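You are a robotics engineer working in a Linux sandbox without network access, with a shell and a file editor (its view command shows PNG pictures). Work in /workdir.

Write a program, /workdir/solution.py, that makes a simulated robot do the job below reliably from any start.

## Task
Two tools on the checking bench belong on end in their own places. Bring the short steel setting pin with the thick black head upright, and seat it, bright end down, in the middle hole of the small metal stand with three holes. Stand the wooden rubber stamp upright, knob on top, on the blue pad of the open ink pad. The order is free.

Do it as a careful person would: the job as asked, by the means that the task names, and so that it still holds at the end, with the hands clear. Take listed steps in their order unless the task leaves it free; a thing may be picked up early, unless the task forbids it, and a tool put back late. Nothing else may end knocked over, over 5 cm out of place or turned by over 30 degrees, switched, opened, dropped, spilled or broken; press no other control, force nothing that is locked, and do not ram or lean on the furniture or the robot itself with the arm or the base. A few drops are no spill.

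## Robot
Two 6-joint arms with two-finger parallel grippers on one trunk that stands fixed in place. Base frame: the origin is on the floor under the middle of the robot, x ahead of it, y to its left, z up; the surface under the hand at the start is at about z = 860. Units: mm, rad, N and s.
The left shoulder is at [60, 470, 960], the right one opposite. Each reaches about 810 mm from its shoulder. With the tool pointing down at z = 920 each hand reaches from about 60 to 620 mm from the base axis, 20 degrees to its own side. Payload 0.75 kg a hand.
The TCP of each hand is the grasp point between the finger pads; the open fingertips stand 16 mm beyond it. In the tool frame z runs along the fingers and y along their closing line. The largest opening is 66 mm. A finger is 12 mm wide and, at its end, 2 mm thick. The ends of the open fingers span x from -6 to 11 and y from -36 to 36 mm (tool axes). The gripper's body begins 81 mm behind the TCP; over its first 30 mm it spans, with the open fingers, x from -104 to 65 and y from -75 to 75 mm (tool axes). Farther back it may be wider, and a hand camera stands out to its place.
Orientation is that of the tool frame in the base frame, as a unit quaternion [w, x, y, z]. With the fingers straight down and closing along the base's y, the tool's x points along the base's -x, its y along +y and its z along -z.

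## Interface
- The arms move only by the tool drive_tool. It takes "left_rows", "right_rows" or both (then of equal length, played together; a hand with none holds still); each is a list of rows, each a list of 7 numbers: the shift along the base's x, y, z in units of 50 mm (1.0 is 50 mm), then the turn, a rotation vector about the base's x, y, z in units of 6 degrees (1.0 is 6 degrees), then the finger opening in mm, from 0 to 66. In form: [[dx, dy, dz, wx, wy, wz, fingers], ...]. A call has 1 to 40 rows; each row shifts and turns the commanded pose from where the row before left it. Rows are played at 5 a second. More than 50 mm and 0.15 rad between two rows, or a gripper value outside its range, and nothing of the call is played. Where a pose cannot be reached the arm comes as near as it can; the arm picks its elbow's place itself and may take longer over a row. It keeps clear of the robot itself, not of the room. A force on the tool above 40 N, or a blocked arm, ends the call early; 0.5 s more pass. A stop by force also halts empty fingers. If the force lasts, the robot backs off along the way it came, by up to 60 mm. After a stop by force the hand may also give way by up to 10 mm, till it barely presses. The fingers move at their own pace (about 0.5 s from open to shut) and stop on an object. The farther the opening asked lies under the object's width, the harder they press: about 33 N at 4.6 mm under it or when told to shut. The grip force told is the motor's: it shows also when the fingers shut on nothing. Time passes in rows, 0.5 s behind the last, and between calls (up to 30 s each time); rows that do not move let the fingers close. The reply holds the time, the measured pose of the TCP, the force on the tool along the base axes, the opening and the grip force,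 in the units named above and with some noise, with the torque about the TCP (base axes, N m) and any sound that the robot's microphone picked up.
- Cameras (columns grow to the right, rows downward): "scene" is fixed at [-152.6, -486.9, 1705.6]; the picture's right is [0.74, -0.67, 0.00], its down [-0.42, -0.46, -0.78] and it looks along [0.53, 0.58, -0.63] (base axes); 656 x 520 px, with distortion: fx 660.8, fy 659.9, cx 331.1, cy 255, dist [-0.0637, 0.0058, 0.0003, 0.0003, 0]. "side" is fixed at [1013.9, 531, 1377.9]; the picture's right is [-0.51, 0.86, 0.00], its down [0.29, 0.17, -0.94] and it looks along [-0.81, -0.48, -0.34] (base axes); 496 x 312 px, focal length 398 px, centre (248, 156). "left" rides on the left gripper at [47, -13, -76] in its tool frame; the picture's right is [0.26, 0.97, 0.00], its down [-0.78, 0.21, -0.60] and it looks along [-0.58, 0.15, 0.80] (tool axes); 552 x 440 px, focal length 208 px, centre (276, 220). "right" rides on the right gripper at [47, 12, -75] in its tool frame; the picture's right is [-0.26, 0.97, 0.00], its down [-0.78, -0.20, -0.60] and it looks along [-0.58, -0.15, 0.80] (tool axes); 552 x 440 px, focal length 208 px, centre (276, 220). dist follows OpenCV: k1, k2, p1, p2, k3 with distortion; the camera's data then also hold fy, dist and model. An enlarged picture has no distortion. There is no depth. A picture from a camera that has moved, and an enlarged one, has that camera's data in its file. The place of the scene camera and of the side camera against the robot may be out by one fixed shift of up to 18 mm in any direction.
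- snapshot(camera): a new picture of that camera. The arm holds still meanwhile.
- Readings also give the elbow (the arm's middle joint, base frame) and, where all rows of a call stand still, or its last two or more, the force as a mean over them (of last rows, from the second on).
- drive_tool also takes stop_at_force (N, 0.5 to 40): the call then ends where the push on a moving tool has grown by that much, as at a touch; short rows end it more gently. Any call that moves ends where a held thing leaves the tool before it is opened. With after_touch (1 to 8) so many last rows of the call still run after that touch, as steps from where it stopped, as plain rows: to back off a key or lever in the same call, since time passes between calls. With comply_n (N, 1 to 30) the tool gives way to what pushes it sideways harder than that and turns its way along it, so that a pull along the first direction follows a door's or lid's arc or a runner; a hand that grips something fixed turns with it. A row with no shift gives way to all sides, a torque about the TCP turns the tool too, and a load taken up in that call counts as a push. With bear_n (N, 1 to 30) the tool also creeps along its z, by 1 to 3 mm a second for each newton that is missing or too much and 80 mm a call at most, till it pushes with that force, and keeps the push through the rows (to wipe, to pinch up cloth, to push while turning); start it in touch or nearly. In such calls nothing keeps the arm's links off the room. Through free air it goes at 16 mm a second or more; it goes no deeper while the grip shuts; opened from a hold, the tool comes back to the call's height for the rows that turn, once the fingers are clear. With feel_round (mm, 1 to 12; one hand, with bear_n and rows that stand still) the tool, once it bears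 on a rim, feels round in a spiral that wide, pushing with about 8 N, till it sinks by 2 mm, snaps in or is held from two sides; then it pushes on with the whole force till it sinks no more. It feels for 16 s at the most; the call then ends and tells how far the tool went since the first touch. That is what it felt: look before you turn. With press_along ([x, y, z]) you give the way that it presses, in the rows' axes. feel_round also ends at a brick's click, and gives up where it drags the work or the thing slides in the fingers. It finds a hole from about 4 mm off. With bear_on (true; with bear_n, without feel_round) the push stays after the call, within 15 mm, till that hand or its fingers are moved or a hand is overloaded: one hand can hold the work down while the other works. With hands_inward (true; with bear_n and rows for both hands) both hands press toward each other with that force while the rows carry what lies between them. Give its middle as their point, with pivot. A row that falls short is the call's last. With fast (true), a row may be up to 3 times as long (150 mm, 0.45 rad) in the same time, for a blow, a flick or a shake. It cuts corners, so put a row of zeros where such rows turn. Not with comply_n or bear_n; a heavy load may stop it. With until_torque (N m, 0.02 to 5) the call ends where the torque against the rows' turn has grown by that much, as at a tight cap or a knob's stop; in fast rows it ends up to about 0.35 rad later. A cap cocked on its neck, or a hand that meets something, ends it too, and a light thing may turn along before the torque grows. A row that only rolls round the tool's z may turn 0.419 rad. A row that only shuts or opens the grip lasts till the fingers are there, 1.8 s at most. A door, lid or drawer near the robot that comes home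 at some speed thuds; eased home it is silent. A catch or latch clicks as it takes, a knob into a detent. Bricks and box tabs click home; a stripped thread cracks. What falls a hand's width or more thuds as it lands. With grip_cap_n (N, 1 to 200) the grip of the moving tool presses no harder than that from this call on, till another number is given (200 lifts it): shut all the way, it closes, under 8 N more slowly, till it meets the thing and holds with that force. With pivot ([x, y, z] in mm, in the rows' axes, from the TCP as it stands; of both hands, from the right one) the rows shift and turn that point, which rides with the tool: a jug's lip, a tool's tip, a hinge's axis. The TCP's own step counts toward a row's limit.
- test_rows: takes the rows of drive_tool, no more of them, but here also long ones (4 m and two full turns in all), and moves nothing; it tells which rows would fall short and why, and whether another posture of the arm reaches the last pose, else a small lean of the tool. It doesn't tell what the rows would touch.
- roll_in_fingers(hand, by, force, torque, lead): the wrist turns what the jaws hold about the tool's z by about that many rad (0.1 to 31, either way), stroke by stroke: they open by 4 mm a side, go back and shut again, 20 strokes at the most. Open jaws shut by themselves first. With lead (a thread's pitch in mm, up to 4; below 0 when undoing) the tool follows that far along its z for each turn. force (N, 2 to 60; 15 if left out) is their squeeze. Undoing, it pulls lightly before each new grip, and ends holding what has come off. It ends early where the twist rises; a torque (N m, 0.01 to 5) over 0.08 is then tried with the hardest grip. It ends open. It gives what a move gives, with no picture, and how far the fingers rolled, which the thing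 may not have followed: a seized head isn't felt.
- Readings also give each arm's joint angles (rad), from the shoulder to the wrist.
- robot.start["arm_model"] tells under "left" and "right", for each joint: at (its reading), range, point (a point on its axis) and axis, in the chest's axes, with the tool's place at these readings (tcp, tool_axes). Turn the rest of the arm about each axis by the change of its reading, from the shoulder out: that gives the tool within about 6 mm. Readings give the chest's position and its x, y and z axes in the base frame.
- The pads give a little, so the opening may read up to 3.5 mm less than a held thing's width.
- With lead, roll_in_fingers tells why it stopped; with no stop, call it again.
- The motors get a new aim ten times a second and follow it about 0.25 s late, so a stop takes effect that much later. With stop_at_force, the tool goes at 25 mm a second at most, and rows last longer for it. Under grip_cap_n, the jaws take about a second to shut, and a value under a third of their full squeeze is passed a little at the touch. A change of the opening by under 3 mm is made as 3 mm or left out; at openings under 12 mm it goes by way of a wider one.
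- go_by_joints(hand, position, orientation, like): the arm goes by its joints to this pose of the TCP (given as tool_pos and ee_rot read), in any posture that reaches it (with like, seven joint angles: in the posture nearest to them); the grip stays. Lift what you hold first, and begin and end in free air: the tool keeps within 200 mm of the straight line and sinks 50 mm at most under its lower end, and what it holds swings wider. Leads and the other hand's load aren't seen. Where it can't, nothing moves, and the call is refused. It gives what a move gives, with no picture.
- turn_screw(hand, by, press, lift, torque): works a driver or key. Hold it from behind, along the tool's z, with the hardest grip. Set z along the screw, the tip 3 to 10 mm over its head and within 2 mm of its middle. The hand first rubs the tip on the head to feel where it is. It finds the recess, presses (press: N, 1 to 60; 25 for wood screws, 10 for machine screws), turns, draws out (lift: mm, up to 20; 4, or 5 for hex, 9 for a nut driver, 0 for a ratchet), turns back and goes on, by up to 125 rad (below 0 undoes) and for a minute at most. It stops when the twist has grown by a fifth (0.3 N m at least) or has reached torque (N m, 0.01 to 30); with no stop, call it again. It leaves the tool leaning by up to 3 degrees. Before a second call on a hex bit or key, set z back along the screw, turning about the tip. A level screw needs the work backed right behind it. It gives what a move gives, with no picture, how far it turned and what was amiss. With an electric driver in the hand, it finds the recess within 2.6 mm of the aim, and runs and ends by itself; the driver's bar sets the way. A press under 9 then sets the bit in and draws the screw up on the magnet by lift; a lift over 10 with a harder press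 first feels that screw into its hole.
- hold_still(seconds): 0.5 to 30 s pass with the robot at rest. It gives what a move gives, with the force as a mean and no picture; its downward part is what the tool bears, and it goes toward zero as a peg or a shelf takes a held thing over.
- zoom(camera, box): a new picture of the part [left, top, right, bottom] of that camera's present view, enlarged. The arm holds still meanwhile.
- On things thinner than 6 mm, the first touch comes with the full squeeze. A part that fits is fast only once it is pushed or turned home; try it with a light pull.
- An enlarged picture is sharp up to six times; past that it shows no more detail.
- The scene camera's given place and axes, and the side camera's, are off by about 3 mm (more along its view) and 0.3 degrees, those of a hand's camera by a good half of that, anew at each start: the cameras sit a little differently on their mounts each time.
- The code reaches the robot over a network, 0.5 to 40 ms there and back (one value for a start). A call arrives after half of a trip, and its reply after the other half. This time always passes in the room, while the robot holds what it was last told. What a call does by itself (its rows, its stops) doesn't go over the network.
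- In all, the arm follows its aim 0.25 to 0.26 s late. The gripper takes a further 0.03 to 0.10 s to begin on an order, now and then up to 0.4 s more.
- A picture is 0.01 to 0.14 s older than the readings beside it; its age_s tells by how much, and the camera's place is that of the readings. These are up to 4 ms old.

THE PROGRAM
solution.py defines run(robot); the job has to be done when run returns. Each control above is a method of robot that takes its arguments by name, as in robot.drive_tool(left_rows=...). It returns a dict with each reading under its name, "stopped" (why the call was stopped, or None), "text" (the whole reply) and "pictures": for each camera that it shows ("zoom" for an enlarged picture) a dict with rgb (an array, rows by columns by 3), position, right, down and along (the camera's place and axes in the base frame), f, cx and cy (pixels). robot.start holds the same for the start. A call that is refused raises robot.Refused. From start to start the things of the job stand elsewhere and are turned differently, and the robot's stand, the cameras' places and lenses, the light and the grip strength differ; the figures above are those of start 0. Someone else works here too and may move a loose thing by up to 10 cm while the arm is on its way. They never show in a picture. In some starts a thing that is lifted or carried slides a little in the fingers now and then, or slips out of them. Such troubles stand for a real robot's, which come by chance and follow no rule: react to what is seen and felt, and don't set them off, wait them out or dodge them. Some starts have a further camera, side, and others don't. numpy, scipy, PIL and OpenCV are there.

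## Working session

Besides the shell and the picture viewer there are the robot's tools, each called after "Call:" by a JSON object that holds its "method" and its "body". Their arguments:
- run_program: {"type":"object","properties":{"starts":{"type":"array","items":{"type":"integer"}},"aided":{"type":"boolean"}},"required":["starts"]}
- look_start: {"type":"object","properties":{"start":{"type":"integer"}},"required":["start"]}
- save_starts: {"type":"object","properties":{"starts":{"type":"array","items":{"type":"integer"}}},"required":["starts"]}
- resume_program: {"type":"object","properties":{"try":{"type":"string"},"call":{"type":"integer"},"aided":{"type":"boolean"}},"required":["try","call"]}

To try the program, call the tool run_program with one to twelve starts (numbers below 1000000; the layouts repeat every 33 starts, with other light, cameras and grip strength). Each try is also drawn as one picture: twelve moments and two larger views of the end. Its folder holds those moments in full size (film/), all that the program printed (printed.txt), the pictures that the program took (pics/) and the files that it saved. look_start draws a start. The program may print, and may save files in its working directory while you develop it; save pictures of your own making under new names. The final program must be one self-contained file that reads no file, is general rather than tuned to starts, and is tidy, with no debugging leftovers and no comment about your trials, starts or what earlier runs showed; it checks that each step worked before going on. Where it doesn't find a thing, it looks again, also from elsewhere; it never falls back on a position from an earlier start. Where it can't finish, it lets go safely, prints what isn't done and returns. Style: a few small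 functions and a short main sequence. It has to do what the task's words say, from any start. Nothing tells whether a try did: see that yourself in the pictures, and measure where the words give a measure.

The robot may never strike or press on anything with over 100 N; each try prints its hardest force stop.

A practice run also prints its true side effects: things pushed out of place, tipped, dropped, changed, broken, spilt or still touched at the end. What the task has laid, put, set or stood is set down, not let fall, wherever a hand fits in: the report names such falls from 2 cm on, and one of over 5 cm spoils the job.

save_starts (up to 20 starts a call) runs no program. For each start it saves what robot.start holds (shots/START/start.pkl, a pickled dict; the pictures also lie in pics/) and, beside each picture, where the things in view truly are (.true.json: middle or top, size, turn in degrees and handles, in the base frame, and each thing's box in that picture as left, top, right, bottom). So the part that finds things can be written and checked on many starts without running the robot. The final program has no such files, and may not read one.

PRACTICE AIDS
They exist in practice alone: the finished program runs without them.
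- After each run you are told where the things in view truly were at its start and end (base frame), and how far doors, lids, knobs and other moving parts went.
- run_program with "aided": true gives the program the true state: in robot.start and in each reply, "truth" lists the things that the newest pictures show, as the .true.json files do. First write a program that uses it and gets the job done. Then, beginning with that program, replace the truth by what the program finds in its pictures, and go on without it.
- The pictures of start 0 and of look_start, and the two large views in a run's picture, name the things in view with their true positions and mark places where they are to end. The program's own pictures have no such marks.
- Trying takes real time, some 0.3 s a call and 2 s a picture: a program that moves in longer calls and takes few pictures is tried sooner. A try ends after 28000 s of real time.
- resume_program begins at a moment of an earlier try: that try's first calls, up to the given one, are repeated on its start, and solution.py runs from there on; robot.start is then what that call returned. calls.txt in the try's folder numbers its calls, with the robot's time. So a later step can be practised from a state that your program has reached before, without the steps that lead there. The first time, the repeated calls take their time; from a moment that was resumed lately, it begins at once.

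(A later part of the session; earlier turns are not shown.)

```bash
cd /workdir && cat src/geo.py src/shapes.py src/vision.py
```

```text
"""Seats the setting pin in the middle hole of its stand, and stands the rubber stamp on the ink pad.

Things are found by fitting their outlines to pictures. The arms' readings are a few degrees off, so
every close step is measured with the hand's own camera. Units are mm and rad; a pose is a 4 x 4 matrix.
"""
import cv2
import numpy as np
from numpy.lib.stride_tricks import sliding_window_view
from numpy.linalg import inv, norm
from scipy.spatial import ConvexHull
from scipy.spatial.transform import Rotation

X, Y, Z = np.eye(3)
DEG = np.pi / 180
BENCH = 860.                                     # height of the bench top
RAIL_LOW, RAIL_LIP, RAIL_TOP = 885., 898., 905.  # underside, front edge and top of the flat rail along the bench


class Trouble(Exception):
    """A step did not work out; the job is taken up again from a fresh look."""


# ---------------------------------------------------------------- geometry

def unit(v):
    return v / np.maximum(norm(v, axis=-1, keepdims=True), 1e-9)


def pose(R=np.eye(3), p=(0, 0, 0)):
    T = np.eye(4)
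    T[:3, :3], T[:3, 3] = R[:3, :3], p
    return T


def shift(v):
    return pose(p=v)


def turn(vector, about=(0, 0, 0)):
    R = cv2.Rodrigues(np.array(vector, float))[0]
    return pose(R, about - R @ about)


def turn_between(A, B):
    return Rotation.from_matrix(B[:3, :3] @ A[:3, :3].T).as_rotvec()


def apply(T, points):
    return np.asarray(points, float) @ T[:3, :3].T + T[:3, 3]


def round_of(step):
    """Turns about z, all the way round in steps of so many degrees."""
    return np.array([turn(Z * a * DEG) for a in range(0, 360, step)])


# ---------------------------------------------------------------- shapes

def lathe(profile, x=0):
    """The corners of a round body with these (radius, height) rings."""
    a = np.arange(28) * 2 * np.pi / 28
    return [(x + r * np.cos(b), r * np.sin(b), z) for r, z in profile for b in a]


def stack(*layers):
    """The corners of a body with these rectangular (x from, x to, y from, y to, z) layers."""
    return [(x, y, z) for x0, x1, y0, y1, z in layers for x in (x0, x1) for y in (y0, y1)]


def slab(*layers):
    return stack(*[(-length / 2, length / 2, -width / 2, width / 2, z) for length, width, z in layers])


class Part:
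    """A convex body or a flat patch; look names the shade in which its outline shows."""

    def __init__(self, points, look=None):
        self.points, self.look = np.array(points, float), look
        solid = np.ptp(self.points[:, 2]) > 0
        self.planes = np.unique(ConvexHull(self.points).equations.round(4), axis=0) if solid else None

    def distance(self, points):
        return (points @ self.planes[:, :3].T + self.planes[:, 3]).max(1)

    def hides(self, eye, points, beyond=False):
        """Which lines of sight pass through the part before (or also beyond) their points."""
        if self.planes is None:
            return np.zeros(len(points), bool)
        slope = (points - eye) @ self.planes[:, :3].T + 1e-9
        t = -(self.planes @ np.append(eye, 1) + .15) / slope
        return np.where(slope < 0, t, 0).max(1) < np.where(slope > 0, t, 9 if beyond else 1).min(1)


class Thing:
    """A rigid thing, upright in its own frame with the origin under its foot."""

    def __init__(self, name, shade, parts, rests, leans=(), width=None):
        self.name, self.shade, self.parts = name, shade, parts
        self.rests, self.leans = rests, list(leans)  # how it may lie on the bench, and against something
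        self.width = width                           # its thickness where the fingers take it
        self.points = np.vstack([part.points for part in parts])
        self.middle = (self.points.min(0) + self.points.max(0)) / 2
        self.radius = norm(self.points - self.middle, axis=1).max()
        self.hull = Part(self.points[::1 + len(self.points) // 100])
        self.pose = None

    def centre(self, T=None):
        return apply(self.pose if T is None else T, self.middle)

    def height(self, T):
        """How far it is above the bench in this pose."""
        return apply(T, self.points)[:, 2].min() - BENCH

    def resting(self, R, xy):
        T = shift(np.append(xy[:2], 0) - self.centre(R)) @ R
        return shift(-Z * self.height(T)) @ T


def leaning(axis, tilts, step):
    return [yaw @ turn(axis * tilt * DEG) for tilt in tilts for yaw in round_of(step)]


HOLE_TOP, HOLE_BOTTOM, HOLE_PITCH = 38., 12., 40.
PAD_TOP, PAD_SIZE, RUBBER_SIZE, BLOCK_SIZE = 14., (100, 62), (58, 26), (62, 30)

PIN = Thing('setting pin', 'dark', [
    Part(lathe([(5.2, 0), (5.9, .7), (5.9, 46)]), 'any'),
    Part(lathe([(11, 45), (11, 79.2), (9.2, 81)]), 'dark')],
    leaning(X, [90], 10), leaning(X, [0], 360) + leaning(X, [45, 68, 112], 15), width=22)
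STAMP = Thing('rubber stamp', 'wood', [
    Part(slab((*RUBBER_SIZE, 0), (*RUBBER_SIZE, 4)), 'wood'),
    Part(slab((58, 26, 3), (61.5, 29.5, 5), (61.5, 29.5, 15), (58, 26, 17)), 'wood'),
    Part(lathe([(9, 16), (7.3, 36)]), 'wood'),
    Part(lathe([(7.3, 35.3), (15.7, 58), (15.8, 61), (14.9, 67.7), (11.7, 71.8), (.1, 78)]), 'wood')],
    leaning(X, [89], 15) + leaning(Y, [108], 15) + leaning(X, [0], 15), leaning(X, [18, 36, 54, 72, 105], 15), width=32)
STAND = Thing('pin stand', 'any', [Part(slab((120, 50, 0), (120, 50, 11), (118, 48, 12)), 'any')] + [
    Part(lathe(profile, x), look) for x in (-HOLE_PITCH, 0, HOLE_PITCH) for profile, look in (
        ([(14.8, HOLE_BOTTOM - 1), (14.8, HOLE_TOP - .1)], 'any'), ([(14.8, HOLE_TOP)], 'any'), ([(8.2, HOLE_TOP)], 'any'))],
    leaning(X, [0], 10)[:18])
PAD = Thing('ink pad', 'blue', [Part(slab((*PAD_SIZE, PAD_TOP)), 'blue'), Part(slab((110, 72, 0), (110, 72, PAD_TOP - 1)))],
            leaning(X, [0], 10)[:18])
THINGS, TARGET = (PIN, STAMP, STAND, PAD), {PIN: STAND, STAMP: PAD}


def fingers(gap):
    """Both fingers at this opening, in the tool frame."""
    blade = stack((-2, 10, 0, 3, 16), (-13, 22, 0, 23, -42), (-17, 25, 0, 26, -81))
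    knuckle = stack((8, 27, 8, 30, -44), (8, 27, 8, 30, -81))
    return [Part((np.array(body) + Y * gap / 2) * (1, side, 1)) for body in (blade, knuckle) for side in (-1, 1)]


BODY = [Part(stack((-108, 70, -80, 80, -77), (-108, 70, -80, 80, -115))), Part(slab((110, 110, -115), (110, 110, -250)))]


def rails(edge):
    """The flat rail with its front at this x, and the box rail behind it."""
    return [Part(stack(*[(edge + x0, edge + x1, -700, 700, z) for z in heights]))
            for x0, x1, heights in ((0, 100, (RAIL_LOW, RAIL_TOP)), (128, 216, (RAIL_LOW, BENCH + 104)))]


# ---------------------------------------------------------------- pictures

GOOD_FIT = {PIN: .35, STAND: .35, STAMP: .24, PAD: .28}  # the least quality of a fit that is believed
SURE_FIT = .45                                           # the quality that ends a search


def camera_pose(pic):
    return pose(np.array([pic['right'], pic['down'], pic['along']], float).T, pic['position'])


def project(pic, points):
    d = apply(inv(camera_pose(pic)), points)
    xy = d[..., :2] / np.maximum(d[..., 2:], 1e-3)
    k1, k2 = pic.get('dist', (0, 0))[:2]
    r2 = np.minimum((xy ** 2).sum(-1, keepdims=True), 2)
    return xy * (1 + k1 * r2 + k2 * r2 ** 2) * (pic['f'], pic.get('fy', pic['f'])) + (pic['cx'], pic['cy'])


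def hidden(pic, points):
    """Which points lie behind one of the picture's screens: the fingers, the rails or another thing."""
    out = np.zeros(len(points), bool)
    for parts, place, beyond in pic['screens']:
        eye, local = apply(inv(place), pic['position']), apply(inv(place), points)
        for part in parts:
            out |= part.hides(eye, local, beyond)
    return out


def blur(image, sigma):
    return cv2.GaussianBlur(image, (0, 0), float(sigma))


def shades(pic, grid):
    """The picture sampled at a grid of places: its shades by name, and where the grid is in view."""
    uv = (project(pic, grid) - .5).astype(np.float32)
    inside = ((uv > 1) & (uv < np.array(pic['rgb'].shape[1::-1]) - 2)).all(-1)
    stride = np.median(norm(np.diff(uv, axis=0), axis=-1)[inside[1:]]) if inside[1:].any() else 1
    rgb = pic['rgb'].astype(np.float32) + 1
    cast = np.median(rgb[::4, ::4] / rgb[::4, ::4].mean(-1, keepdims=True), axis=(0, 1))
    rgb = cv2.remap(blur(rgb / cast, np.clip(.45 * stride, .3, 4)), uv, None, cv2.INTER_LINEAR, borderMode=cv2.BORDER_REPLICATE)
    red, green, blue = np.log(rgb + 20).transpose(2, 0, 1)
    return {'grey': rgb.mean(-1) + 15, 'wood': np.maximum(red - blue, 0), 'blue': np.maximum(blue - red, 0)}, inside


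def flat_view(pic, grid):
    """The shades at a grid of places, and which of these are in sight."""
    shade, inside = shades(pic, grid)
    inside[inside] = ~hidden(pic, grid[inside])
    return shade, inside


def rail_edge(pic, place, depth, width, share):
    """The x of the first rise in brightness round a place that runs along y and has a share of the strongest, or None."""
    x, y = np.meshgrid(np.arange(-depth, depth, 1.), np.linspace(-width, width, 80), indexing='ij')
    rises = []
    for skew in np.arange(-4, 5) * .03:
        shade, inside = flat_view(pic, place + np.dstack([x + skew * y, y, 0 * x]))
        steps = zip(np.log(shade['grey'][4:] / shade['grey'][:-4]), inside[4:] & inside[:-4])
        rises.append(np.array([np.median(row[seen]) if seen.sum() > 25 else 0 for row, seen in steps]))
    rise = max(rises, key=max)
    strong = np.flatnonzero(rise > max(.08, share * rise.max()))
    return place[0] + x[strong[0] + rise[strong[0]:strong[0] + 6].argmax(), 0] + 2 if len(strong) else None


def spots(pic, thing, rail, count):
    """The places in front of the rail that look most like the thing."""
    x, y = np.meshgrid(np.arange(210, 660, 2.), np.arange(-520, 560, 2.), indexing='ij')
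    grid = np.dstack([x, y, np.full_like(x, thing.centre(thing.resting(thing.rests[0], X))[2])])
    shade, inside = flat_view(pic, grid)
    if thing.shade == 'any':
        slope = np.array(np.gradient(np.log(blur(shade['grey'], 1))))
        a, b = slope / (norm(slope, axis=0) + .03)
        aa, ab, bb = blur(a * a, 5), blur(a * b, 5), blur(b * b, 5)
        cue = blur(aa + bb - np.hypot(aa - bb, 2 * ab), 14)  # edges that run in all directions
    elif thing.shade == 'dark':
        cue = blur(cv2.morphologyEx(np.log(shade['grey']), cv2.MORPH_BLACKHAT, np.ones((1, 29))), 4)
    else:
        cue = blur(shade[thing.shade], thing.radius / 8)
    cue = cue * inside * (x < rail + 40)
    peaks = (cue == cv2.dilate(cue, np.ones((31, 31)))) & (cue > .25 * cue.max())
    return grid[peaks][np.argsort(-cue[peaks])[:count]]


class View:
    """The picture round a place, as a camera aimed at that place would see it at so many pixels to the mm."""

    FAINT = {'dark': .025, 'any': .02, 'wood': .05, 'blue': .05}  # the slope at which an edge counts half

    def __init__(self, pic, centre, radius, scale):
        self.pic, self.eye = pic, np.array(pic['position'], float)
        along = unit(centre - self.eye)
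        down = unit(np.cross(along, pic['right']))
        self.axes = np.stack([np.cross(down, along), down, along], 1)
        self.scale, self.f, self.c = scale, scale * norm(centre - self.eye), int(radius * scale)
        u, v = np.meshgrid(*[np.arange(-self.c, self.c + 1.)] * 2)
        self.shade, self.inside = shades(pic, self.eye + np.dstack([u, v, np.full_like(u, self.f)]) @ self.axes.T)
        self.slopes = {name: np.dstack(np.gradient(blur(image, .8))[::-1]) * self.inside[..., None] for name, image in self.shade.items()}
        self.slopes['dark'] = self.slopes['any'] = -self.slopes['grey'] / blur(self.shade['grey'], 3)[..., None]
        self.maps = {}

    def project(self, points):
        d = (points - self.eye) @ self.axes
        return d[..., :2] / np.maximum(d[..., 2:], 1) * self.f + self.c

    def outline(self, thing, T, step):
        """Points on the thing's outline with their outward normals and looks, and which of them are in sight."""
        eye, pieces = apply(inv(T), self.eye), []
        for part in [part for part in thing.parts if part.look]:
            uv = self.project(apply(T, part.points))
            ring = cv2.convexHull(uv.astype(np.float32), returnPoints=False).ravel()
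            ring = np.append(ring, ring[0])
            sides = np.diff(uv[ring], axis=0)
            run = np.append(0, np.cumsum(norm(sides, axis=1)))
            share, i = np.modf(np.interp(np.arange(step / 2, run[-1], step), run, np.arange(len(ring))))
            i = i.astype(int)
            points = part.points[ring[i]] + share[:, None] * (part.points[ring[i + 1]] - part.points[ring[i]])
            own = ~np.any([other.hides(eye, points, part.look == 'wood') for other in thing.parts if other is not part], 0)
            pieces.append((points[own], unit(sides[i[own], ::-1] * (1, -1)), np.full(own.sum(), part.look)))
        points, normals, looks = map(np.concatenate, zip(*pieces))
        points = apply(T, points)
        u, v = np.clip(self.project(points), 0, 2 * self.c).round().astype(int).T
        return points, normals, looks, self.inside[v, u] & ~hidden(self.pic, points)

    def coverage(self, thing, T):
        """The share of the thing's colour in this view that lies within its outline."""
        if thing.shade not in self.shade:
            return 1
        coloured = (self.shade[thing.shade] > .25) & self.inside
        covered = np.zeros(coloured.shape, np.uint8)
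        for part in [part for part in thing.parts if part.look]:
            cv2.fillConvexPoly(covered, cv2.convexHull(self.project(apply(T, part.points)).clip(-1e4, 1e4).round().astype(np.int32)), 1)
        return covered[coloured].sum() / (coloured.sum() + 1)

    def strength(self, look, slope, normal):
        """From 0 to 1, how well a slope of the shade marks an edge with this outward normal."""
        across = -(slope * normal).sum(-1)
        beside = slope[..., 0] * normal[..., 1] - slope[..., 1] * normal[..., 0]
        return np.maximum((abs(across) if look == 'any' else across) - 1.5 * abs(beside), 0) / self.FAINT[look]

    def match(self, thing, T, span):
        """The score and the pose of the best shift of the thing across the view, by up to span pixels."""
        points, normals, looks, seen = self.outline(thing, T, 3)
        u, v = np.clip(self.project(points), 0, 2 * self.c).round().astype(int).T
        heading = np.round(np.arctan2(normals[:, 1], normals[:, 0]) / (2 * np.pi) * 24).astype(int) % 24
        score = np.zeros((2 * span + 1,) * 2)
        for look in set(looks):
            if look not in self.maps:
                maps = [self.strength(look, self.slopes[look], R[:2, 0]).astype(np.float32) for R in round_of(15)]
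                maps = np.array([blur(cv2.dilate(m / (m + 1), np.ones((3, 3))), 1) for m in maps])
                self.maps[look] = sliding_window_view(np.pad(maps, ((0, 0), (span, span), (span, span))), score.shape, (1, 2))
            pick = seen & (looks == look)
            score += self.maps[look][heading[pick], v[pick], u[pick]].sum(0) / (.75 * seen.sum() + .25 * len(seen))
        dv, du = np.subtract(np.unravel_index(score.argmax(), score.shape), span)
        return score.max(), shift(self.axes @ (du, dv, 0) / self.scale) @ T

    def edges(self, uv, normals, looks, reach):
        """For each point: how far out along its normal the best edge within reach lies, and its merit."""
        s = np.arange(-reach, reach + .1, .5)
        at = (uv[:, None] + s[:, None] * normals[:, None]).astype(np.float32)
        power = np.zeros(at.shape[:2])
        for look in set(looks):
            pick = looks == look
            power[pick] = self.strength(look, cv2.remap(self.slopes[look], at[pick], None, cv2.INTER_CUBIC), normals[pick, None])
        before, here, after = power[:, :-2], power[:, 1:-1], power[:, 2:]
        merit = here / (here + 1) * ((here > before) & (here >= after))
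        best = np.arange(len(uv)), (merit * np.exp(-(s[1:-1] / reach) ** 2)).argmax(1)
        fine = .25 * (before - after)[best] / np.minimum((before - 2 * here + after)[best], -1e-9)
        return s[best[1] + 1] + np.clip(fine, -.5, .5), merit[best]

    def fit(self, thing, T, guess, firmness):
        """Draws the outline onto the edges, held to the guess by a 6 x 6 weight. Gives the quality and the pose."""
        if thing is PIN:  # its roll does not show, and must not drift
            firmness = firmness + 1e6 * np.outer(*[np.append(0 * Z, guess[:3, 2])] * 2)
        for reach in (12, 9, 7, 5, 4, 3, 3):
            points, normals, looks, seen = self.outline(thing, T, 3)
            if seen.mean() < .2 or seen.sum() < 20:
                return 0, T
            points, normals, centre = points[seen], normals[seen], thing.centre(T)
            uv = self.project(points)
            offset, merit = self.edges(uv, normals, looks[seen], reach)
            J = np.stack([((self.project(points + .01 * axis) - uv) * normals).sum(1) * 100 for axis in (X, Y, Z)], 1)
            J = np.hstack([J, np.cross(points - centre, J)])
            pull = firmness @ np.append(thing.centre(guess) - centre, turn_between(T, guess))
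            step = np.zeros(6)
            for width in reach / np.array([2, 3, 4, 4]):
                weight = .15 * merit / (1 + ((J @ step - offset) / width) ** 2) ** 2 / width ** 2
                step = np.linalg.solve(J.T @ (J * weight[:, None]) + firmness, J.T @ (weight * offset) + pull)
            T = shift(step[:3]) @ turn(step[3:], centre) @ T
        support = (merit * np.exp(-((J @ step - offset) / 1.5) ** 2)).sum() / (.75 * seen.sum() + .25 * len(seen))
        return support * self.coverage(thing, T), T


def firmness(mm, degrees, frame=np.eye(4)):
    """The weight of a guess that is good to so many mm and degrees, along and about the frame's axes."""
    R = np.kron(np.eye(2), frame[:3, :3])
    return R @ np.diag(np.append(np.ones(3) * mm, np.ones(3) * degrees * DEG) ** -2) @ R.T


def locate(pic, thing, guesses, span, firm):
    """The quality and the pose of the best fit near any of the guesses, up to span mm across the view."""
    centre = np.mean([thing.centre(T) for T in guesses], 0)
    coarse, fine = (View(pic, centre, 1.15 * thing.radius + span, scale) for scale in (1, 2.5))
    ranked = sorted(((*coarse.match(thing, T, span), T) for T in guesses), key=lambda entry: -entry[0])
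    fits = [(*fine.fit(thing, T, guess, firm), guess) for _, T, guess in ranked[:6]]
    quality, T, guess = max(fits, key=lambda fit: fit[0])
    if .15 < quality < SURE_FIT + .1:
        nudges = [turn(way * 8 * DEG, thing.centre(T)) for way in (0 * X, X, Y, Z, -X, -Y, -Z)]
        fits += [fine.fit(thing, nudge @ T, guess, firm) for nudge in nudges]
    return max(fits, key=lambda fit: fit[0])[:2]
```

```bash
cd /workdir && cat src/arm.py src/cell.py
```

```text
# ---------------------------------------------------------------- arms

SHOULDERS = {'left': np.array([60, 470, 960.]), 'right': np.array([60, -470, 960.])}
UPPER_ARM, FOREARM, HAND = np.array([59.5, 0, 300]), 300., 199.8
LOWEST = np.array([-2.3, -1.2, .5, -2.95, .25, -2.95])   # joint angles that plans keep within
HIGHEST = np.array([2.3, 1.18, 2.6, 2.95, 2.1, 2.95])
COMFORT = np.array([.5, .4, .4, .5, .4, .4])             # and how far from these they had better stay
BACKLASH = np.array([1.5, 17, 4, 2, 3, 2]) / 1000        # how far a joint trails its command, either way
HOLD, GRIP = Z * 61, np.array([-1, 0, 6.])               # the point that is held: in the thing, and in the tool
OPEN, EMPTY = 30, 6                                      # how much wider than a thing the fingers open; the gap of empty ones


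def strain(q):
    """The cost of a posture: nought if it is comfortable, infinite beyond the limits."""
    room = np.minimum(q - LOWEST, HIGHEST - q)
    return np.where((room > 0).all(-1), (np.maximum(1 - room / COMFORT, 0) ** 2).sum(-1), np.inf)


class Arm:
    """One arm, steered by its joint angles so that their friction can be allowed for."""

    def __init__(self, robot, side):
        self.robot, self.side, self.shoulder = robot, side, SHOULDERS[side]
        self.load = self.held = None  # the thing in the fingers, and its pose in the tool frame
        self.read(robot.start)
        self.mount = inv(self.pose) @ camera_pose(robot.start['pictures'][side])
        self.command, self.opening = self.q, 66
        self.lead = self.lag = np.zeros(6)  # what the command is ahead by to bear the weight, and the joints behind by friction

    def forward(self, q):
        upper = turn(Z * q[0]) @ turn(Y * q[1])
        fore = upper @ turn(Y * q[2])
        tool = fore @ turn(Z * q[3]) @ turn(Y * q[4]) @ turn(Z * q[5])
        return pose(tool, self.shoulder + apply(upper, UPPER_ARM) + FOREARM * fore[:3, 2] + HAND * tool[:3, 2])

    def joints(self, T):
        """The joint angles for a tool pose, or for an array of them."""
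        x, y, z = np.moveaxis(T[..., :3, 3] - HAND * T[..., :3, 2] - self.shoulder, -1, 0)
        span, upper, lean = np.sqrt(x * x + y * y + z * z), norm(UPPER_ARM), np.arctan2(np.hypot(x, y), z)
        rise, sink = (np.arccos(np.clip((a * a + span * span - b * b) / (2 * a * span), -1, 1)) for a, b in ((upper, FOREARM), (FOREARM, upper)))
        swing, shoulder, pitch = np.arctan2(y, x), lean - rise - np.arctan2(UPPER_ARM[0], UPPER_ARM[2]), lean + sink
        fore = Rotation.from_euler('ZY', np.stack([swing, pitch], -1).reshape(-1, 2)).as_matrix().reshape(T[..., :3, :3].shape)
        W = np.swapaxes(fore, -1, -2) @ T[..., :3, :3]
        return np.stack([swing, shoulder, pitch - shoulder, np.arctan2(W[..., 1, 2], W[..., 0, 2]),
                         np.arccos(np.clip(W[..., 2, 2], -1, 1)), np.arctan2(W[..., 2, 1], -W[..., 2, 0])], -1)

    def read(self, reply):
        R = Rotation.from_quat(np.roll(reply[self.side + '_ee_rot'], -1)).as_matrix()
        self.pose, self.gap = pose(R, reply[self.side + '_tool_pos']), reply[self.side + '_finger_gap']
        self.q = self.joints(self.pose)
        if self.load:
            self.load.pose = self.pose @ self.held

    def play(self, commands):
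        """Plays a list of commanded joint angles."""
        poses = [self.forward(q) for q in [self.command, *commands]]
        rows = [[*map(float, (B[:3, 3] - A[:3, 3]) / 50), *map(float, turn_between(A, B) / (6 * DEG)), self.opening]
                for A, B in zip(poses, poses[1:])]
        before = self.q - self.command
        for first in range(0, len(rows), 40):
            reply = self.robot.drive_tool(**{self.side + '_rows': rows[first:first + 40]})
            self.read(reply)
            self.command = commands[:first + 40][-1]
            if reply['stopped'] or abs(self.q - self.command).max() > .2:
                self.command = self.q
                raise Trouble(f'the {self.side} arm stopped short: {reply["stopped"] or "it did not follow"}')
        self.lag = np.clip(self.lag + self.q - self.command - before, -BACKLASH, BACKLASH)

    def follow(self, path, pace=1.):
        """Goes through these joint angles, taking up the backlash wherever a joint turns back."""
        start, here, command, lag, commands = self.pose[:3, 3], self.q, self.command, self.lag, []
        for q in path:
            change = q - here
            slack = (lag + np.sign(change) * BACKLASH) * np.clip(abs(change) / .002, 0, 1)
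            way = [self.forward(here + change * i / 8) for i in range(9)]
            effort = max(max(norm(B[:3, 3] - A[:3, 3]) / 25, norm(turn_between(A, B)) / .11) for A, B in zip(way, way[1:]))
            count = int(np.ceil(max(8 * effort, abs(change).max() / .11, .01) / pace))
            commands += [command + slack + change * i / count for i in range(count + 1)]
            here, command, lag = q, commands[-1], lag - slack
        self.play(commands)
        if norm(self.pose[:3, 3] - start) > norm(way[-1][:3, 3] - start) / 2:
            self.lead = self.command - self.q + self.lag

    def move(self, T, pace=.25):
        q = self.joints(T)
        if (q < LOWEST - .12).any() or (q > HIGHEST + .06).any() or abs(q - self.q).max() > 1.2:
            raise Trouble(f'the {self.side} arm cannot reach on from here')
        self.follow([q], pace)

    def ease(self):
        """Takes back what was commanded in vain against an obstacle."""
        self.play([self.q + self.lead])
        self.lag = np.zeros(6)

    def touch_down(self, reach):
        """Sinks in small steps until the load bears on something, and tells whether it did within reach."""
        start, heights = self.pose, [self.pose[2, 3]]
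        while heights[-1] > heights[0] - reach and len(heights) < reach:
            self.move(shift(Z * (heights[-1] - 3 - heights[0])) @ start)
            heights.append(self.pose[2, 3])
            if len(heights) > 3 and heights[-4] - heights[-1] < 3:
                self.ease()
                return True
        return False

    def grip(self, opening):
        self.opening = float(opening)
        self.play([self.command] * 3)


# ---------------------------------------------------------------- the work cell

def tool_pose(place, heading, lean):
    """A tool at this place that leans away from straight down toward the heading, with its camera behind."""
    return shift(place) @ turn(Z * heading * DEG) @ turn(Y * (180 - lean) * DEG)


def known_things(besides):
    return [thing for thing in THINGS if thing.pose is not None and thing is not besides]


class Cell:
    """The arms, the cameras and what is known of the bench."""

    def __init__(self, robot):
        self.robot = robot
        self.arms = {side: Arm(robot, side) for side in SHOULDERS}
        self.rail = None  # the x of the rail's front edge

    def nearest_arm(self, place):
        return min(self.arms.values(), key=lambda arm: norm(arm.shoulder - place))

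    # ---- looking

    def picture(self, camera, places=None, radius=0):
        """A new picture, enlarged round the places if any are given and in view."""
        lens, arm, box = self.robot.start['pictures'][camera], self.arms.get(camera), None
        if places is not None:
            T = arm.pose @ arm.mount if arm else camera_pose(lens)
            lens = {**lens, 'right': T[:3, 0], 'down': T[:3, 1], 'along': T[:3, 2], 'position': T[:3, 3]}
            size = np.array(lens['rgb'].shape[1::-1])
            uv = project(lens, [place + radius * way for place in places for way in [*T[:3, :3].T, *-T[:3, :3].T]]).clip(0, size)
            half = size * np.clip((np.ptp(uv, axis=0) / size).max(), 1 / 6, 1) / 2
            centre = np.clip((uv.min(0) + uv.max(0)) / 2, half, size - half)
            box = [int(v) for v in (*(centre - half), *(centre + half))]
        reply = self.robot.zoom(camera=camera, box=box) if box else self.robot.snapshot(camera=camera)
        pic = reply['pictures']['zoom' if box else camera]
        return {**pic, 'screens': [(fingers(arm.gap), camera_pose(pic) @ inv(arm.mount), True)] if arm else []}

    def fit(self, pic, thing, guesses, span, firm):
        """Locates a thing, knowing that the rails and the other things may hide some of it."""
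        screens = [(rails(self.rail), np.eye(4), False)] + [(other.parts, other.pose, False) for other in known_things(thing)]
        return locate({**pic, 'screens': pic['screens'] + screens}, thing, guesses, span, firm)

    def examine(self, camera, thing, spot):
        """The quality and the pose of the best fit of a thing that lies anyhow at this spot."""
        pic = self.picture(camera, [spot], 1.15 * thing.radius + 25)
        guesses = [thing.resting(R, spot) for R in thing.rests + thing.leans]
        quality, T = self.fit(pic, thing, guesses, 30, firmness(15, 10 if thing.leans else 3))
        centre, height = thing.centre(T), thing.height(T)
        if camera not in self.arms:  # from afar, the bench tells the distance better than the size does
            ray = centre - pic['position']
            return quality, shift(-ray * height / ray[2]) @ T
        if quality > GOOD_FIT[thing] and apply(T, thing.points)[:, 0].max() > self.rail - 40:
            self.rail = rail_edge(pic, np.array([self.rail, centre[1], RAIL_LIP + min(height, 5)]), 26, 80, .6) or self.rail
        return quality, T

    def search(self, camera, things, likely=()):
        """Looks for things at the likely places and then all over the view. Those not found have no pose after."""
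        pic = self.picture(camera)
        self.rail = self.rail or rail_edge(pic, np.array([530, 0, RAIL_LIP]), 130, 350, 0)
        for thing in things if self.rail else ():
            best = GOOD_FIT[thing], None
            for spot in [*likely, *spots(pic, thing, self.rail, 5)]:
                best = max(best, self.examine(camera, thing, spot), key=lambda fit: fit[0])
                if best[0] > SURE_FIT:
                    break
            thing.pose = best[1]

    def find(self, *things):
        """Finds things that have no pose: with the fixed cameras, then with the hands' cameras from several places."""
        fixed = [(camera, None) for camera in ('scene', 'side') if camera in self.robot.start['pictures']]
        for camera, y in fixed + [('right', -130), ('left', 130), ('right', -330), ('left', 330), ('right', 0), (None, None)]:
            missing = [thing for thing in things if thing.pose is None]
            if not missing:
                return
            if camera is None:
                raise Trouble('cannot see the ' + ' or the '.join(thing.name for thing in missing))
            if y is None:
                self.park()
            else:
                self.look_at(self.arms[camera], np.array([400, y, BENCH + 80]))
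            self.search(camera, missing)

    def inspect(self, thing, arm=None, like=None):
        """Finds out how a thing lies with a close look, following it if it has moved. Gives the arm that looked."""
        for _ in range(4):
            self.find(thing)
            place = thing.centre()
            eye = arm or self.nearest_arm(place)
            self.look_at(eye, place, like)
            self.search(eye.side, [thing], [place])
            if thing.pose is not None and norm(thing.centre() - place) < 50:
                return eye
        raise Trouble(f'the {thing.name} is not where it seemed to be')

    def track(self, pic, thing, span, degrees=4):
        """Updates the pose of a thing that is known to within span mm, and tells whether it was seen there."""
        ray = unit(thing.centre() - pic['position'])
        guesses = [shift(ray * depth * span) @ thing.pose for depth in (0, -.4, .4)]
        quality, T = self.fit(pic, thing, guesses, span, firmness(span / 2, degrees))
        if quality > GOOD_FIT[thing]:
            thing.pose = T
        return quality > GOOD_FIT[thing]

    def track_load(self, arm, pic=None):
        """Updates how the load sits in the fingers, where it may have slid or swung, and tells whether it showed."""
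        thing = arm.load
        if arm.gap < EMPTY:
            raise Trouble(f'the {thing.name} has left the fingers')
        pic = pic or self.picture(arm.side, [thing.centre()], thing.radius + 20)
        tool = camera_pose(pic) @ inv(arm.mount)
        swings = [Y * angle for angle in (0, -10, 10, -20, 20, -32, 32, -45, 45)]
        swings += [12 * X, -12 * X, 12 * Z, -12 * Z] if thing is STAMP else []
        guesses = [tool @ turn(swing * DEG, GRIP) @ arm.held for swing in swings]
        quality, T = self.fit(pic, thing, guesses, 15, firmness((6, 3, 6), 10, tool))
        if quality > GOOD_FIT[thing]:
            arm.held, thing.pose = inv(tool) @ T, T
        return quality > GOOD_FIT[thing]

    # ---- moving

    def clearance(self, T, gap, skip=None, held=None):
        """How near the hand in this pose comes to anything but skip; skip moves along with it if it is held."""
        moving = [(part, T) for part in fingers(gap) + BODY] + ([] if held is None else [(skip.hull, T @ held)])
        fixed = [(thing.hull, thing.pose) for thing in known_things(skip)]
        marks = [apply(place, part.points) for part, place in fixed]
        if self.rail:
            fixed += [(part, np.eye(4)) for part in rails(self.rail)]
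            marks += [[(self.rail + x, T[1, 3] + y, z) for y in range(-200, 200, 10)] for x, z in ((0, RAIL_TOP), (128, BENCH + 104))]
        corners = np.vstack([apply(place, part.points) for part, place in moving])
        gaps = [part.distance(apply(inv(place), corners)).min() for part, place in fixed]
        gaps += [part.distance(apply(inv(place), np.vstack(marks))).min() for part, place in moving if marks]
        return min([corners[:, 2].min() - BENCH] + gaps)

    def crowding(self, T, gap, skip=None):
        """The cost of how little room the hand has in this pose and on its way there."""
        room = min(self.clearance(T @ shift(-Z * back), gap, skip) for back in (0, 30))
        return max(1 - room / 8, 0) ** 2 if room > -4 else np.inf

    def cheapest(self, arm, poses, costs):
        """Which of these tool poses costs least, counting the arm's strain, its way there and the room that it has."""
        q = arm.joints(poses)
        costs = costs + strain(q) + abs(q - arm.q).sum(1) / 20
        cost, i = min((costs[i] + self.crowding(poses[i], 66, arm.load), i) for i in np.argsort(costs)[:25])
        if not np.isfinite(cost):
            raise Trouble(f'the {arm.side} arm has no way to get there')
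        return i

    def swing(self, arm, q):
        """Goes to these joint angles on as low a way as is clear."""
        for lift in (0, .04, .08, .14, .22, .32):
            start, end = arm.q - lift * np.eye(6)[1], q - lift * np.eye(6)[1]
            room = [self.clearance(arm.forward(start + share * (end - start)), arm.gap, arm.load, arm.held) for share in np.linspace(0, 1, 16)]
            if min(room) > (20 if lift else min(20, room[0] - 1, room[-1] - 1)):
                break
        arm.follow([start, end, q] if lift else [q])

    def park(self, besides=None):
        for arm in self.arms.values():
            q = arm.joints(tool_pose((300, arm.shoulder[1], BENCH + 290), 0, 0))
            if arm is not besides and not arm.load and abs(arm.q - q).max() > .2:
                self.swing(arm, q)

    def travel(self, arm, T):
        self.park(besides=arm)
        self.swing(arm, arm.joints(T))

    def look_at(self, arm, place, like=None):
        """Brings the hand to where its camera sees the place well, past the stamp if it holds that."""
        like = tool_pose(place, 0, 10) if like is None else like
        ways = [(tool_pose(place, heading, lean) @ shift((-10, aside, -back)), back / 100)
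                for heading in range(0, 360, 15) for lean in (0, 10, 20, 30, 40) for back in (140, 200)
                for aside in ((-85, 85) if arm.load is STAMP else (0,))]
        costs = np.array([cost + norm(turn_between(like, T)) for T, cost in ways])
        poses = np.array([T for T, _ in ways])
        self.travel(arm, poses[self.cheapest(arm, poses, costs)])
```

```bash
cd /workdir && cat src/jobs.py src/dev.py
```

```text
# ---------------------------------------------------------------- planning

def grasps(start):
    """Tool poses in the frame of a thing that lies so, with the camera toward its foot; their slants; their costs."""
    ways = [(heading, slant) for heading in range(0, 360, 15) for slant in (0, 15, 30, 40, 48, 55, 62, 70, 80, 90, 105, 120)]
    poses = np.array([tool_pose(HOLD, *way) @ shift(-GRIP) for way in ways])
    slope = abs((start @ poses)[:, 2, 1])  # the fingers should close on a level line
    slants = np.array(ways)[:, 1]
    return poses, slants, slants / 100 + (slope / .3) ** 2


def pad_places(rail):
    """For each way round, the stamp's pose in the pad's frame that is furthest from the rim and the rail, and its cost."""
    offsets = np.array([(x, y, PAD_TOP) for x in range(-40, 41) for y in range(-20, 21)])
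    places, costs = [], []
    for R in round_of(10):
        to_rim = (np.array(PAD_SIZE) / 2 - abs(offsets[:, :2]) - abs(R[:2, :2]) @ RUBBER_SIZE / 2).min(1)
        to_rail = rail - apply(PAD.pose, offsets)[:, 0] - abs((PAD.pose @ R)[0, :2]) @ BLOCK_SIZE / 2
        margin = np.minimum(to_rim, to_rail - 4) + 3 * np.minimum(to_rim - 1, 0) - .05 * norm(offsets[:, :2], axis=1)
        places.append(shift(offsets[margin.argmax()]) @ R)
        costs.append(max(1 - margin.max() / 16, 0) ** 2 * 2)
    return np.array(places), np.where(np.array(costs) < min(costs) + .8, costs, np.inf)


def final_places(cell, thing):
    """The poses in which the thing may end, and their costs."""
    places, costs = (shift(Z * HOLE_BOTTOM) @ round_of(15), np.zeros(24)) if thing is PIN else pad_places(cell.rail)
    return TARGET[thing].pose @ places, costs


def spare_places(cell, thing):
    """Poses on free parts of the bench, costed by how well the arm nearest to the target could take the thing from there."""
    shoulder = cell.nearest_arm(TARGET[thing].centre()).shoulder
    free = [xy for xy in np.array([(cell.rail - x, y) for x in (110, 150, 190) for y in range(-350, 351, 50)])
            if all(norm(other.centre()[:2] - xy) > other.radius + 85 for other in known_things(thing))]
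    ways = [(R, xy, shoulder[:2] - xy) for xy in free for R in thing.rests]
    costs = [3 * max(1 - R[:, 2] @ (*unit(back), 1, 0), 0) + (max(norm(back) - 450, 0) / 150) ** 2 for R, _, back in ways]
    return np.array([thing.resting(R, xy) for R, xy, _ in ways]), np.array(costs)


def plan(cell, thing, goals, goal_costs, slants=(0, 120)):
    """The arm and the grasp with which the thing is moved to one of the goals most easily, or None."""
    height = thing.height(thing.pose)
    start = shift(-Z * height * (height < 12)) @ thing.pose
    poses, slant, costs = grasps(start)
    costs = np.where((slants[0] <= slant) & (slant <= slants[1]), costs, np.inf)
    options = []
    for arm in cell.arms.values():
        taking = costs + np.maximum(*(strain(arm.joints(start @ poses @ shift(-Z * back))) for back in (0, 45)))
        for i in np.flatnonzero(taking < taking.min() + 3):
            cost = taking[i] + cell.crowding(start @ poses[i], thing.width + OPEN, thing)
            putting = goal_costs + strain(arm.joints(goals @ poses[i]))
            options += [(cost + putting[k], arm, poses[i], goals[k]) for k in np.argsort(putting)[:3]]
    options = sorted((option for option in options if option[0] < 8), key=lambda option: option[0])[:30]
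    costs = [cost + cell.crowding(goal @ grasp, 66, thing) for cost, _, grasp, goal in options]
    return options[np.argmin(costs)][1:3] if options and min(costs) < 8 else None


# ---------------------------------------------------------------- handling

def pick(cell, thing, arm, grasp):
    """Closes in on the thing under the hand's camera, grips it and lifts it clear."""
    arm.grip(thing.width + OPEN)
    cell.travel(arm, thing.pose @ grasp @ shift(-Z * 55))
    for back, span in ((25, 25), (8, 15), (0, 10), (0, 10), (0, 10), (0, 10), (None, 10)):
        expected, pic = thing.pose, cell.picture(arm.side, [thing.centre()], thing.radius + span)
        if not cell.track(pic, thing, span) or norm(turn_between(expected, thing.pose)) > 20 * DEG:
            raise Trouble(f'the {thing.name} is no longer where it was')
        if back is None or norm((apply(inv(arm.pose) @ thing.pose, HOLD) - GRIP) / (2.5, 3, 3)) < 1:
            break
        arm.move(thing.pose @ grasp @ shift(-Z * back))
    held = inv(arm.pose) @ thing.pose
    arm.grip(0)
    if abs(arm.gap - thing.width) > 5:
        raise Trouble(f'the fingers missed the {thing.name}')
    arm.load, arm.held = thing, shift(-Y * apply(held, HOLD)[1]) @ held
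    points = apply(thing.pose, thing.points)
    away = -X * np.clip(points[:, 0].max() + 25 - cell.rail, 0, 80)
    if (points[points[:, 2] < RAIL_LOW, 0] > cell.rail - 12).any():
        arm.move(shift(away + 6 * Z) @ arm.pose)
        away = 0
    arm.move(shift(away + 45 * Z) @ arm.pose)
    cell.track_load(arm)
    return arm


def release(arm):
    """Opens the fingers and draws them back along their length."""
    arm.load = arm.held = None
    arm.grip(66)
    arm.move(shift(10 * Z) @ arm.pose @ shift(-Z * 55))


def best_place(cell, arm):
    """The final pose of the load that suits the way it is held."""
    places, costs = final_places(cell, arm.load)
    poses = places @ inv(arm.held)
    if arm.load is PIN:  # the hand should not look along the row of holes
        costs = costs + .5 * (poses[:, :3, 0] @ STAND.pose[:3, 0]) ** 2 + .5 * (poses[:, :3, 2] @ STAND.pose[:3, 0]) ** 2
    return places[cell.cheapest(arm, poses, costs)]


def bring_over(cell, arm, height):
    """Carries the load to a height over its place, with a look at the target on the way. Gives the place on the target."""
    target = TARGET[arm.load]
    cell.inspect(target, arm, like=best_place(cell, arm) @ inv(arm.held))
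    cell.track_load(arm)
    place = best_place(cell, arm)
    cell.travel(arm, shift(Z * height) @ place @ inv(arm.held))
    return inv(target.pose) @ place


def sight(cell, arm, place, span=6):
    """Looks at the load and its target. Gives where its foot is from its place, and whether both showed."""
    thing, target = arm.load, TARGET[arm.load]
    pic = cell.picture(arm.side, [thing.centre(), target.centre()], 60)
    seen = cell.track_load(arm, pic) & cell.track(pic, target, span, 1.5)
    return (inv(target.pose) @ thing.pose)[:3, 3] - place[:3, 3], seen


def hover(arm, place, height):
    arm.move(TARGET[arm.load].pose @ shift(Z * height) @ place @ inv(arm.held), pace=.15)


def sink_into_hole(cell, arm, place):
    """Lowers the pin step by step, steering its tip over the hole. Tells whether it went in."""
    depth, heights = HOLE_TOP - HOLE_BOTTOM, []
    while len(heights) < 3 or heights[-3] - heights[-1] > 1.5:
        offset, seen = sight(cell, arm, place, 6 if heights else 15)
        if not seen:
            raise Trouble('lost sight of the pin or its stand')
        heights.append(offset[2] - depth)
        if heights[-1] < -5:
            return norm(offset[:2]) < 6
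        hover(arm, place, offset[2] - max(heights[-1] / 2, 3.5))
    arm.ease()
    return False


def insert_pin(cell, arm):
    place = bring_over(cell, arm, HOLE_TOP + 12)
    for _ in range(4):
        if sink_into_hole(cell, arm, place):
            hover(arm, place, 6)
            if arm.touch_down(15) and sight(cell, arm, place)[0][2] < 8:
                return release(arm)
        hover(arm, place, HOLE_TOP)
    raise Trouble('the pin does not go into the hole')


def set_stamp(cell, arm):
    place = bring_over(cell, arm, 45)
    for _ in range(3):
        for height in (25, 12):
            sight(cell, arm, place, 10)
            hover(arm, place, height)
        landed = arm.touch_down(32)
        offset, seen = sight(cell, arm, place)
        if landed and offset[2] < 12 and STAMP.pose[2, 2] > np.cos(12 * DEG) and (not seen or norm(offset[:2]) < 4):
            return release(arm)
        hover(arm, place, max(offset[2], 10) + 25)
    raise Trouble('the stamp does not come to stand on the pad')


def set_aside(cell, arm):
    """Sets the load down on the bench, where it can be taken afresh."""
    places, costs = spare_places(cell, arm.load)
    place = places[cell.cheapest(arm, places @ inv(arm.held), costs)]
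    cell.travel(arm, shift(Z * 35) @ place @ inv(arm.held))
    cell.track_load(arm)
    arm.move(shift(Z * 14) @ place @ inv(arm.held))
    arm.touch_down(40)
    release(arm)


def recover(cell):
    """Gets the hands clear after trouble, keeping hold of a load that is still there."""
    for arm in cell.arms.values():
        try:
            if arm.load:
                arm.grip(0)
                if arm.gap < EMPTY:
                    arm.load.pose = arm.load.resting(arm.load.rests[0], arm.load.centre())
                    arm.load = arm.held = None
            if arm.load:
                arm.move(shift(Z * np.clip(60 - arm.load.height(arm.load.pose), 0, 40)) @ arm.pose)
            elif arm.pose[2, 3] < BENCH + 110:
                release(arm)
        except (Trouble, cell.robot.Refused) as trouble:
            print(trouble)


# ---------------------------------------------------------------- the job

def in_place(thing, slack=0):
    """Whether the thing stands where it belongs, going by the latest poses."""
    T = inv(TARGET[thing].pose) @ thing.pose
    if thing is PIN:
        return T[2, 2] > np.cos(12 * DEG) and norm(T[:2, 3]) < 8 + slack and T[2, 3] < HOLE_BOTTOM + 8 + slack
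    rubber = apply(T, slab((*RUBBER_SIZE, 0)))
    return T[2, 2] > np.cos(10 * DEG) and (abs(rubber[:, :2]) < np.array(PAD_SIZE) / 2 + 2.5 + slack).all()


def confirmed(cell, camera, thing):
    """Whether one picture shows both the target and the thing in its place on it."""
    target = TARGET[thing]
    if thing.pose is None or target.pose is None or not in_place(thing, slack=25):
        return False
    before, pic = target.centre(), cell.picture(camera, [thing.centre(), target.centre()], 85)
    if not cell.track(pic, target, 30):
        return False
    thing.pose = shift(target.centre() - before) @ thing.pose
    return cell.track(pic, thing, 20) and in_place(thing)


def attempt(cell, thing, regrasp):
    """One go at bringing the thing to its place; tells whether it is seen there afterwards."""
    arm = next((arm for arm in cell.arms.values() if arm.load), None)
    if arm and (regrasp or arm.load is not thing):
        set_aside(cell, arm)
        return False
    if not arm:
        cell.find(thing, TARGET[thing])
        if confirmed(cell, cell.inspect(thing).side, thing):
            return True
        places, costs = final_places(cell, thing)
        direct = plan(cell, thing, places, costs, (50, 62) if thing is PIN else (0, 80) if costs.min() < .2 else (0, 55))
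        way = direct or plan(cell, thing, *spare_places(cell, thing))
        if not way:
            raise Trouble(f'no hand can take the {thing.name} as it lies')
        arm = pick(cell, thing, *way)
        if not direct:
            set_aside(cell, arm)
            return False
    (insert_pin if thing is PIN else set_stamp)(cell, arm)
    cell.look_at(arm, TARGET[thing].centre() + 25 * Z, like=arm.pose)
    return confirmed(cell, arm.side, thing)


def do_job(cell, thing):
    troubles = 0
    for _ in range(8):
        try:
            if attempt(cell, thing, regrasp=troubles > 1):
                return True
            troubles = 0
        except (Trouble, cell.robot.Refused) as trouble:
            print(trouble)
            recover(cell)
            troubles = troubles + 1 if any(arm.load for arm in cell.arms.values()) else 0
    return False


def run(robot):
    cell = Cell(robot)
    cell.search('scene', THINGS)
    for thing in (PIN, STAMP):
        do_job(cell, thing)
    cell.park()
    for thing in (PIN, STAMP):
        if not (confirmed(cell, 'scene', thing) or do_job(cell, thing)):
            print(f'not done: the {thing.name} is not in its place')
    cell.park()

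# ================================================================ development wrapper
import pickle, traceback, time as _time
np.set_printoptions(suppress=True, precision=1, linewidth=200)
_LOG, _FITS, _TRUTH, _NOW = open('log.txt', 'w'), [], {}, [0, 0]
def _say(*a):
    print(f'[{_NOW[1]:3d} {_NOW[0]:5.1f}]', *a, file=_LOG, flush=True)
_print = print
def print(*a, **k):
    if 'file' not in k: _say('PRINT', *a)
    _print(*a, **k)
class _Spy:
    def __init__(s, robot): s.r = robot; s.start = robot.start; s.Refused = robot.Refused
    def __getattr__(s, name):
        f = getattr(s.r, name)
        def call(**k):
            r = f(**k); _NOW[1] += 1; _NOW[0] = r.get('t', _NOW[0])
            for t in r.get('truth') or []:
                if not (t['name'] == 'ink pad' and 'top' not in t): _TRUTH[t['name']] = t
            if r.get('stopped'): _say('STOPPED', r['stopped'], '|', r['text'][:400])
            s.last = r
            return r
        return call
_locate = locate
def locate(pic, thing, guesses, span, firm):
    t0 = _time.time(); q, T = _locate(pic, thing, guesses, span, firm)
    who = traceback.extract_stack(limit=3)[0].name
    t = _TRUTH.get(thing.name); d = ''
    if t: d = f"true {t.get('centre', t.get('top'))} tilt {t.get('tilt')} yaw {t.get('yaw')}"
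    _say(f'  fit#{len(_FITS)} {who} {thing.name[-5:]} q={q:.2f} c={thing.centre(T)} tilt {np.arccos(np.clip(T[2,2],-1,1))/DEG:.0f} moved {thing.centre(T)-thing.centre(guesses[0])} {norm(turn_between(guesses[0],T))/DEG:.0f}deg', d)
    p = {k: v for k, v in pic.items() if k not in ('rgb', 'screens')}
    _FITS.append(dict(pic=p, png=cv2.imencode('.png', pic['rgb'])[1], screens=[([x.points for x in a], b, c) for a, b, c in pic['screens']],
                      thing=thing.name, guesses=np.array(guesses), span=span, firm=firm, q=q, T=T, who=who, truth=dict(_TRUTH), call=_NOW[1]))
    return q, T
def _wrap(cls, name, report):
    f = getattr(cls, name) if cls else globals()[name]
    def g(*a, **k):
        r = f(*a, **k); _say(report(r, *a, **k)); return r
    setattr(cls, name, g) if cls else globals().__setitem__(name, g)
_wrap(Arm, 'move', lambda r, s, T, *a, **k: f'move {s.side} to {T[:3,3]} err {s.pose[:3,3]-T[:3,3]} {norm(turn_between(T,s.pose))/DEG:.1f}deg F {np.array(s.robot.last[s.side+"_force"])} gap {s.gap} dev {((s.q-s.command)*1000).round()}')
_wrap(Arm, 'grip', lambda r, s, o, **k: f'grip {s.side} {o} -> {s.gap}')
_wrap(Cell, 'swing', lambda r, c, s, q: f'swing {s.side} to {s.forward(q)[:3,3]} z {(100*s.forward(q)[:3,2]).round()} q {q} err {s.pose[:3,3]-s.forward(q)[:3,3]} rail {c.rail} dev {((s.q-s.command)*1000).round()}')
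_wrap(None, 'sight', lambda r, *x, **k: f'SIGHT {r}')
_wrap(None, 'rail_edge', lambda r, *x, **k: f'RAIL {r}')
_PLAYS = []
_play = Arm.play
def _p(s, c):
    q0, c0 = s.q, s.command
    _play(s, c); _PLAYS.append((s.side, q0, c0, np.array(c), s.q, bool(s.load)))
Arm.play = _p
_wrap(None, 'confirmed', lambda r, c, cam, t: f'CONFIRMED {cam} {t.name} {r}')
_wrap(None, 'plan', lambda r, *a, **k: f'PLAN {r and (r[0].side, round(np.arccos(-r[1][2,2])/DEG))}')
_wrap(Arm, 'touch_down', lambda r, *a, **k: f'TOUCH {r}')
_wrap(Arm, 'ease', lambda r, *a, **k: f'EASE')
_wrap(Cell, 'track_load', lambda r, c, arm, *a, **k: f'HELD {r} {apply(arm.held, HOLD)} axis {(100*arm.held[:3,2]).round()} gap {arm.gap}')
_run = run
def run(robot):
    try:
        _run(_Spy(robot))
    except Exception:
        _say(traceback.format_exc()); _print(traceback.format_exc()[-600:])
    finally:
        pickle.dump(_FITS, open('fits.pkl', 'wb')); pickle.dump(_PLAYS, open('plays.pkl', 'wb'))
```

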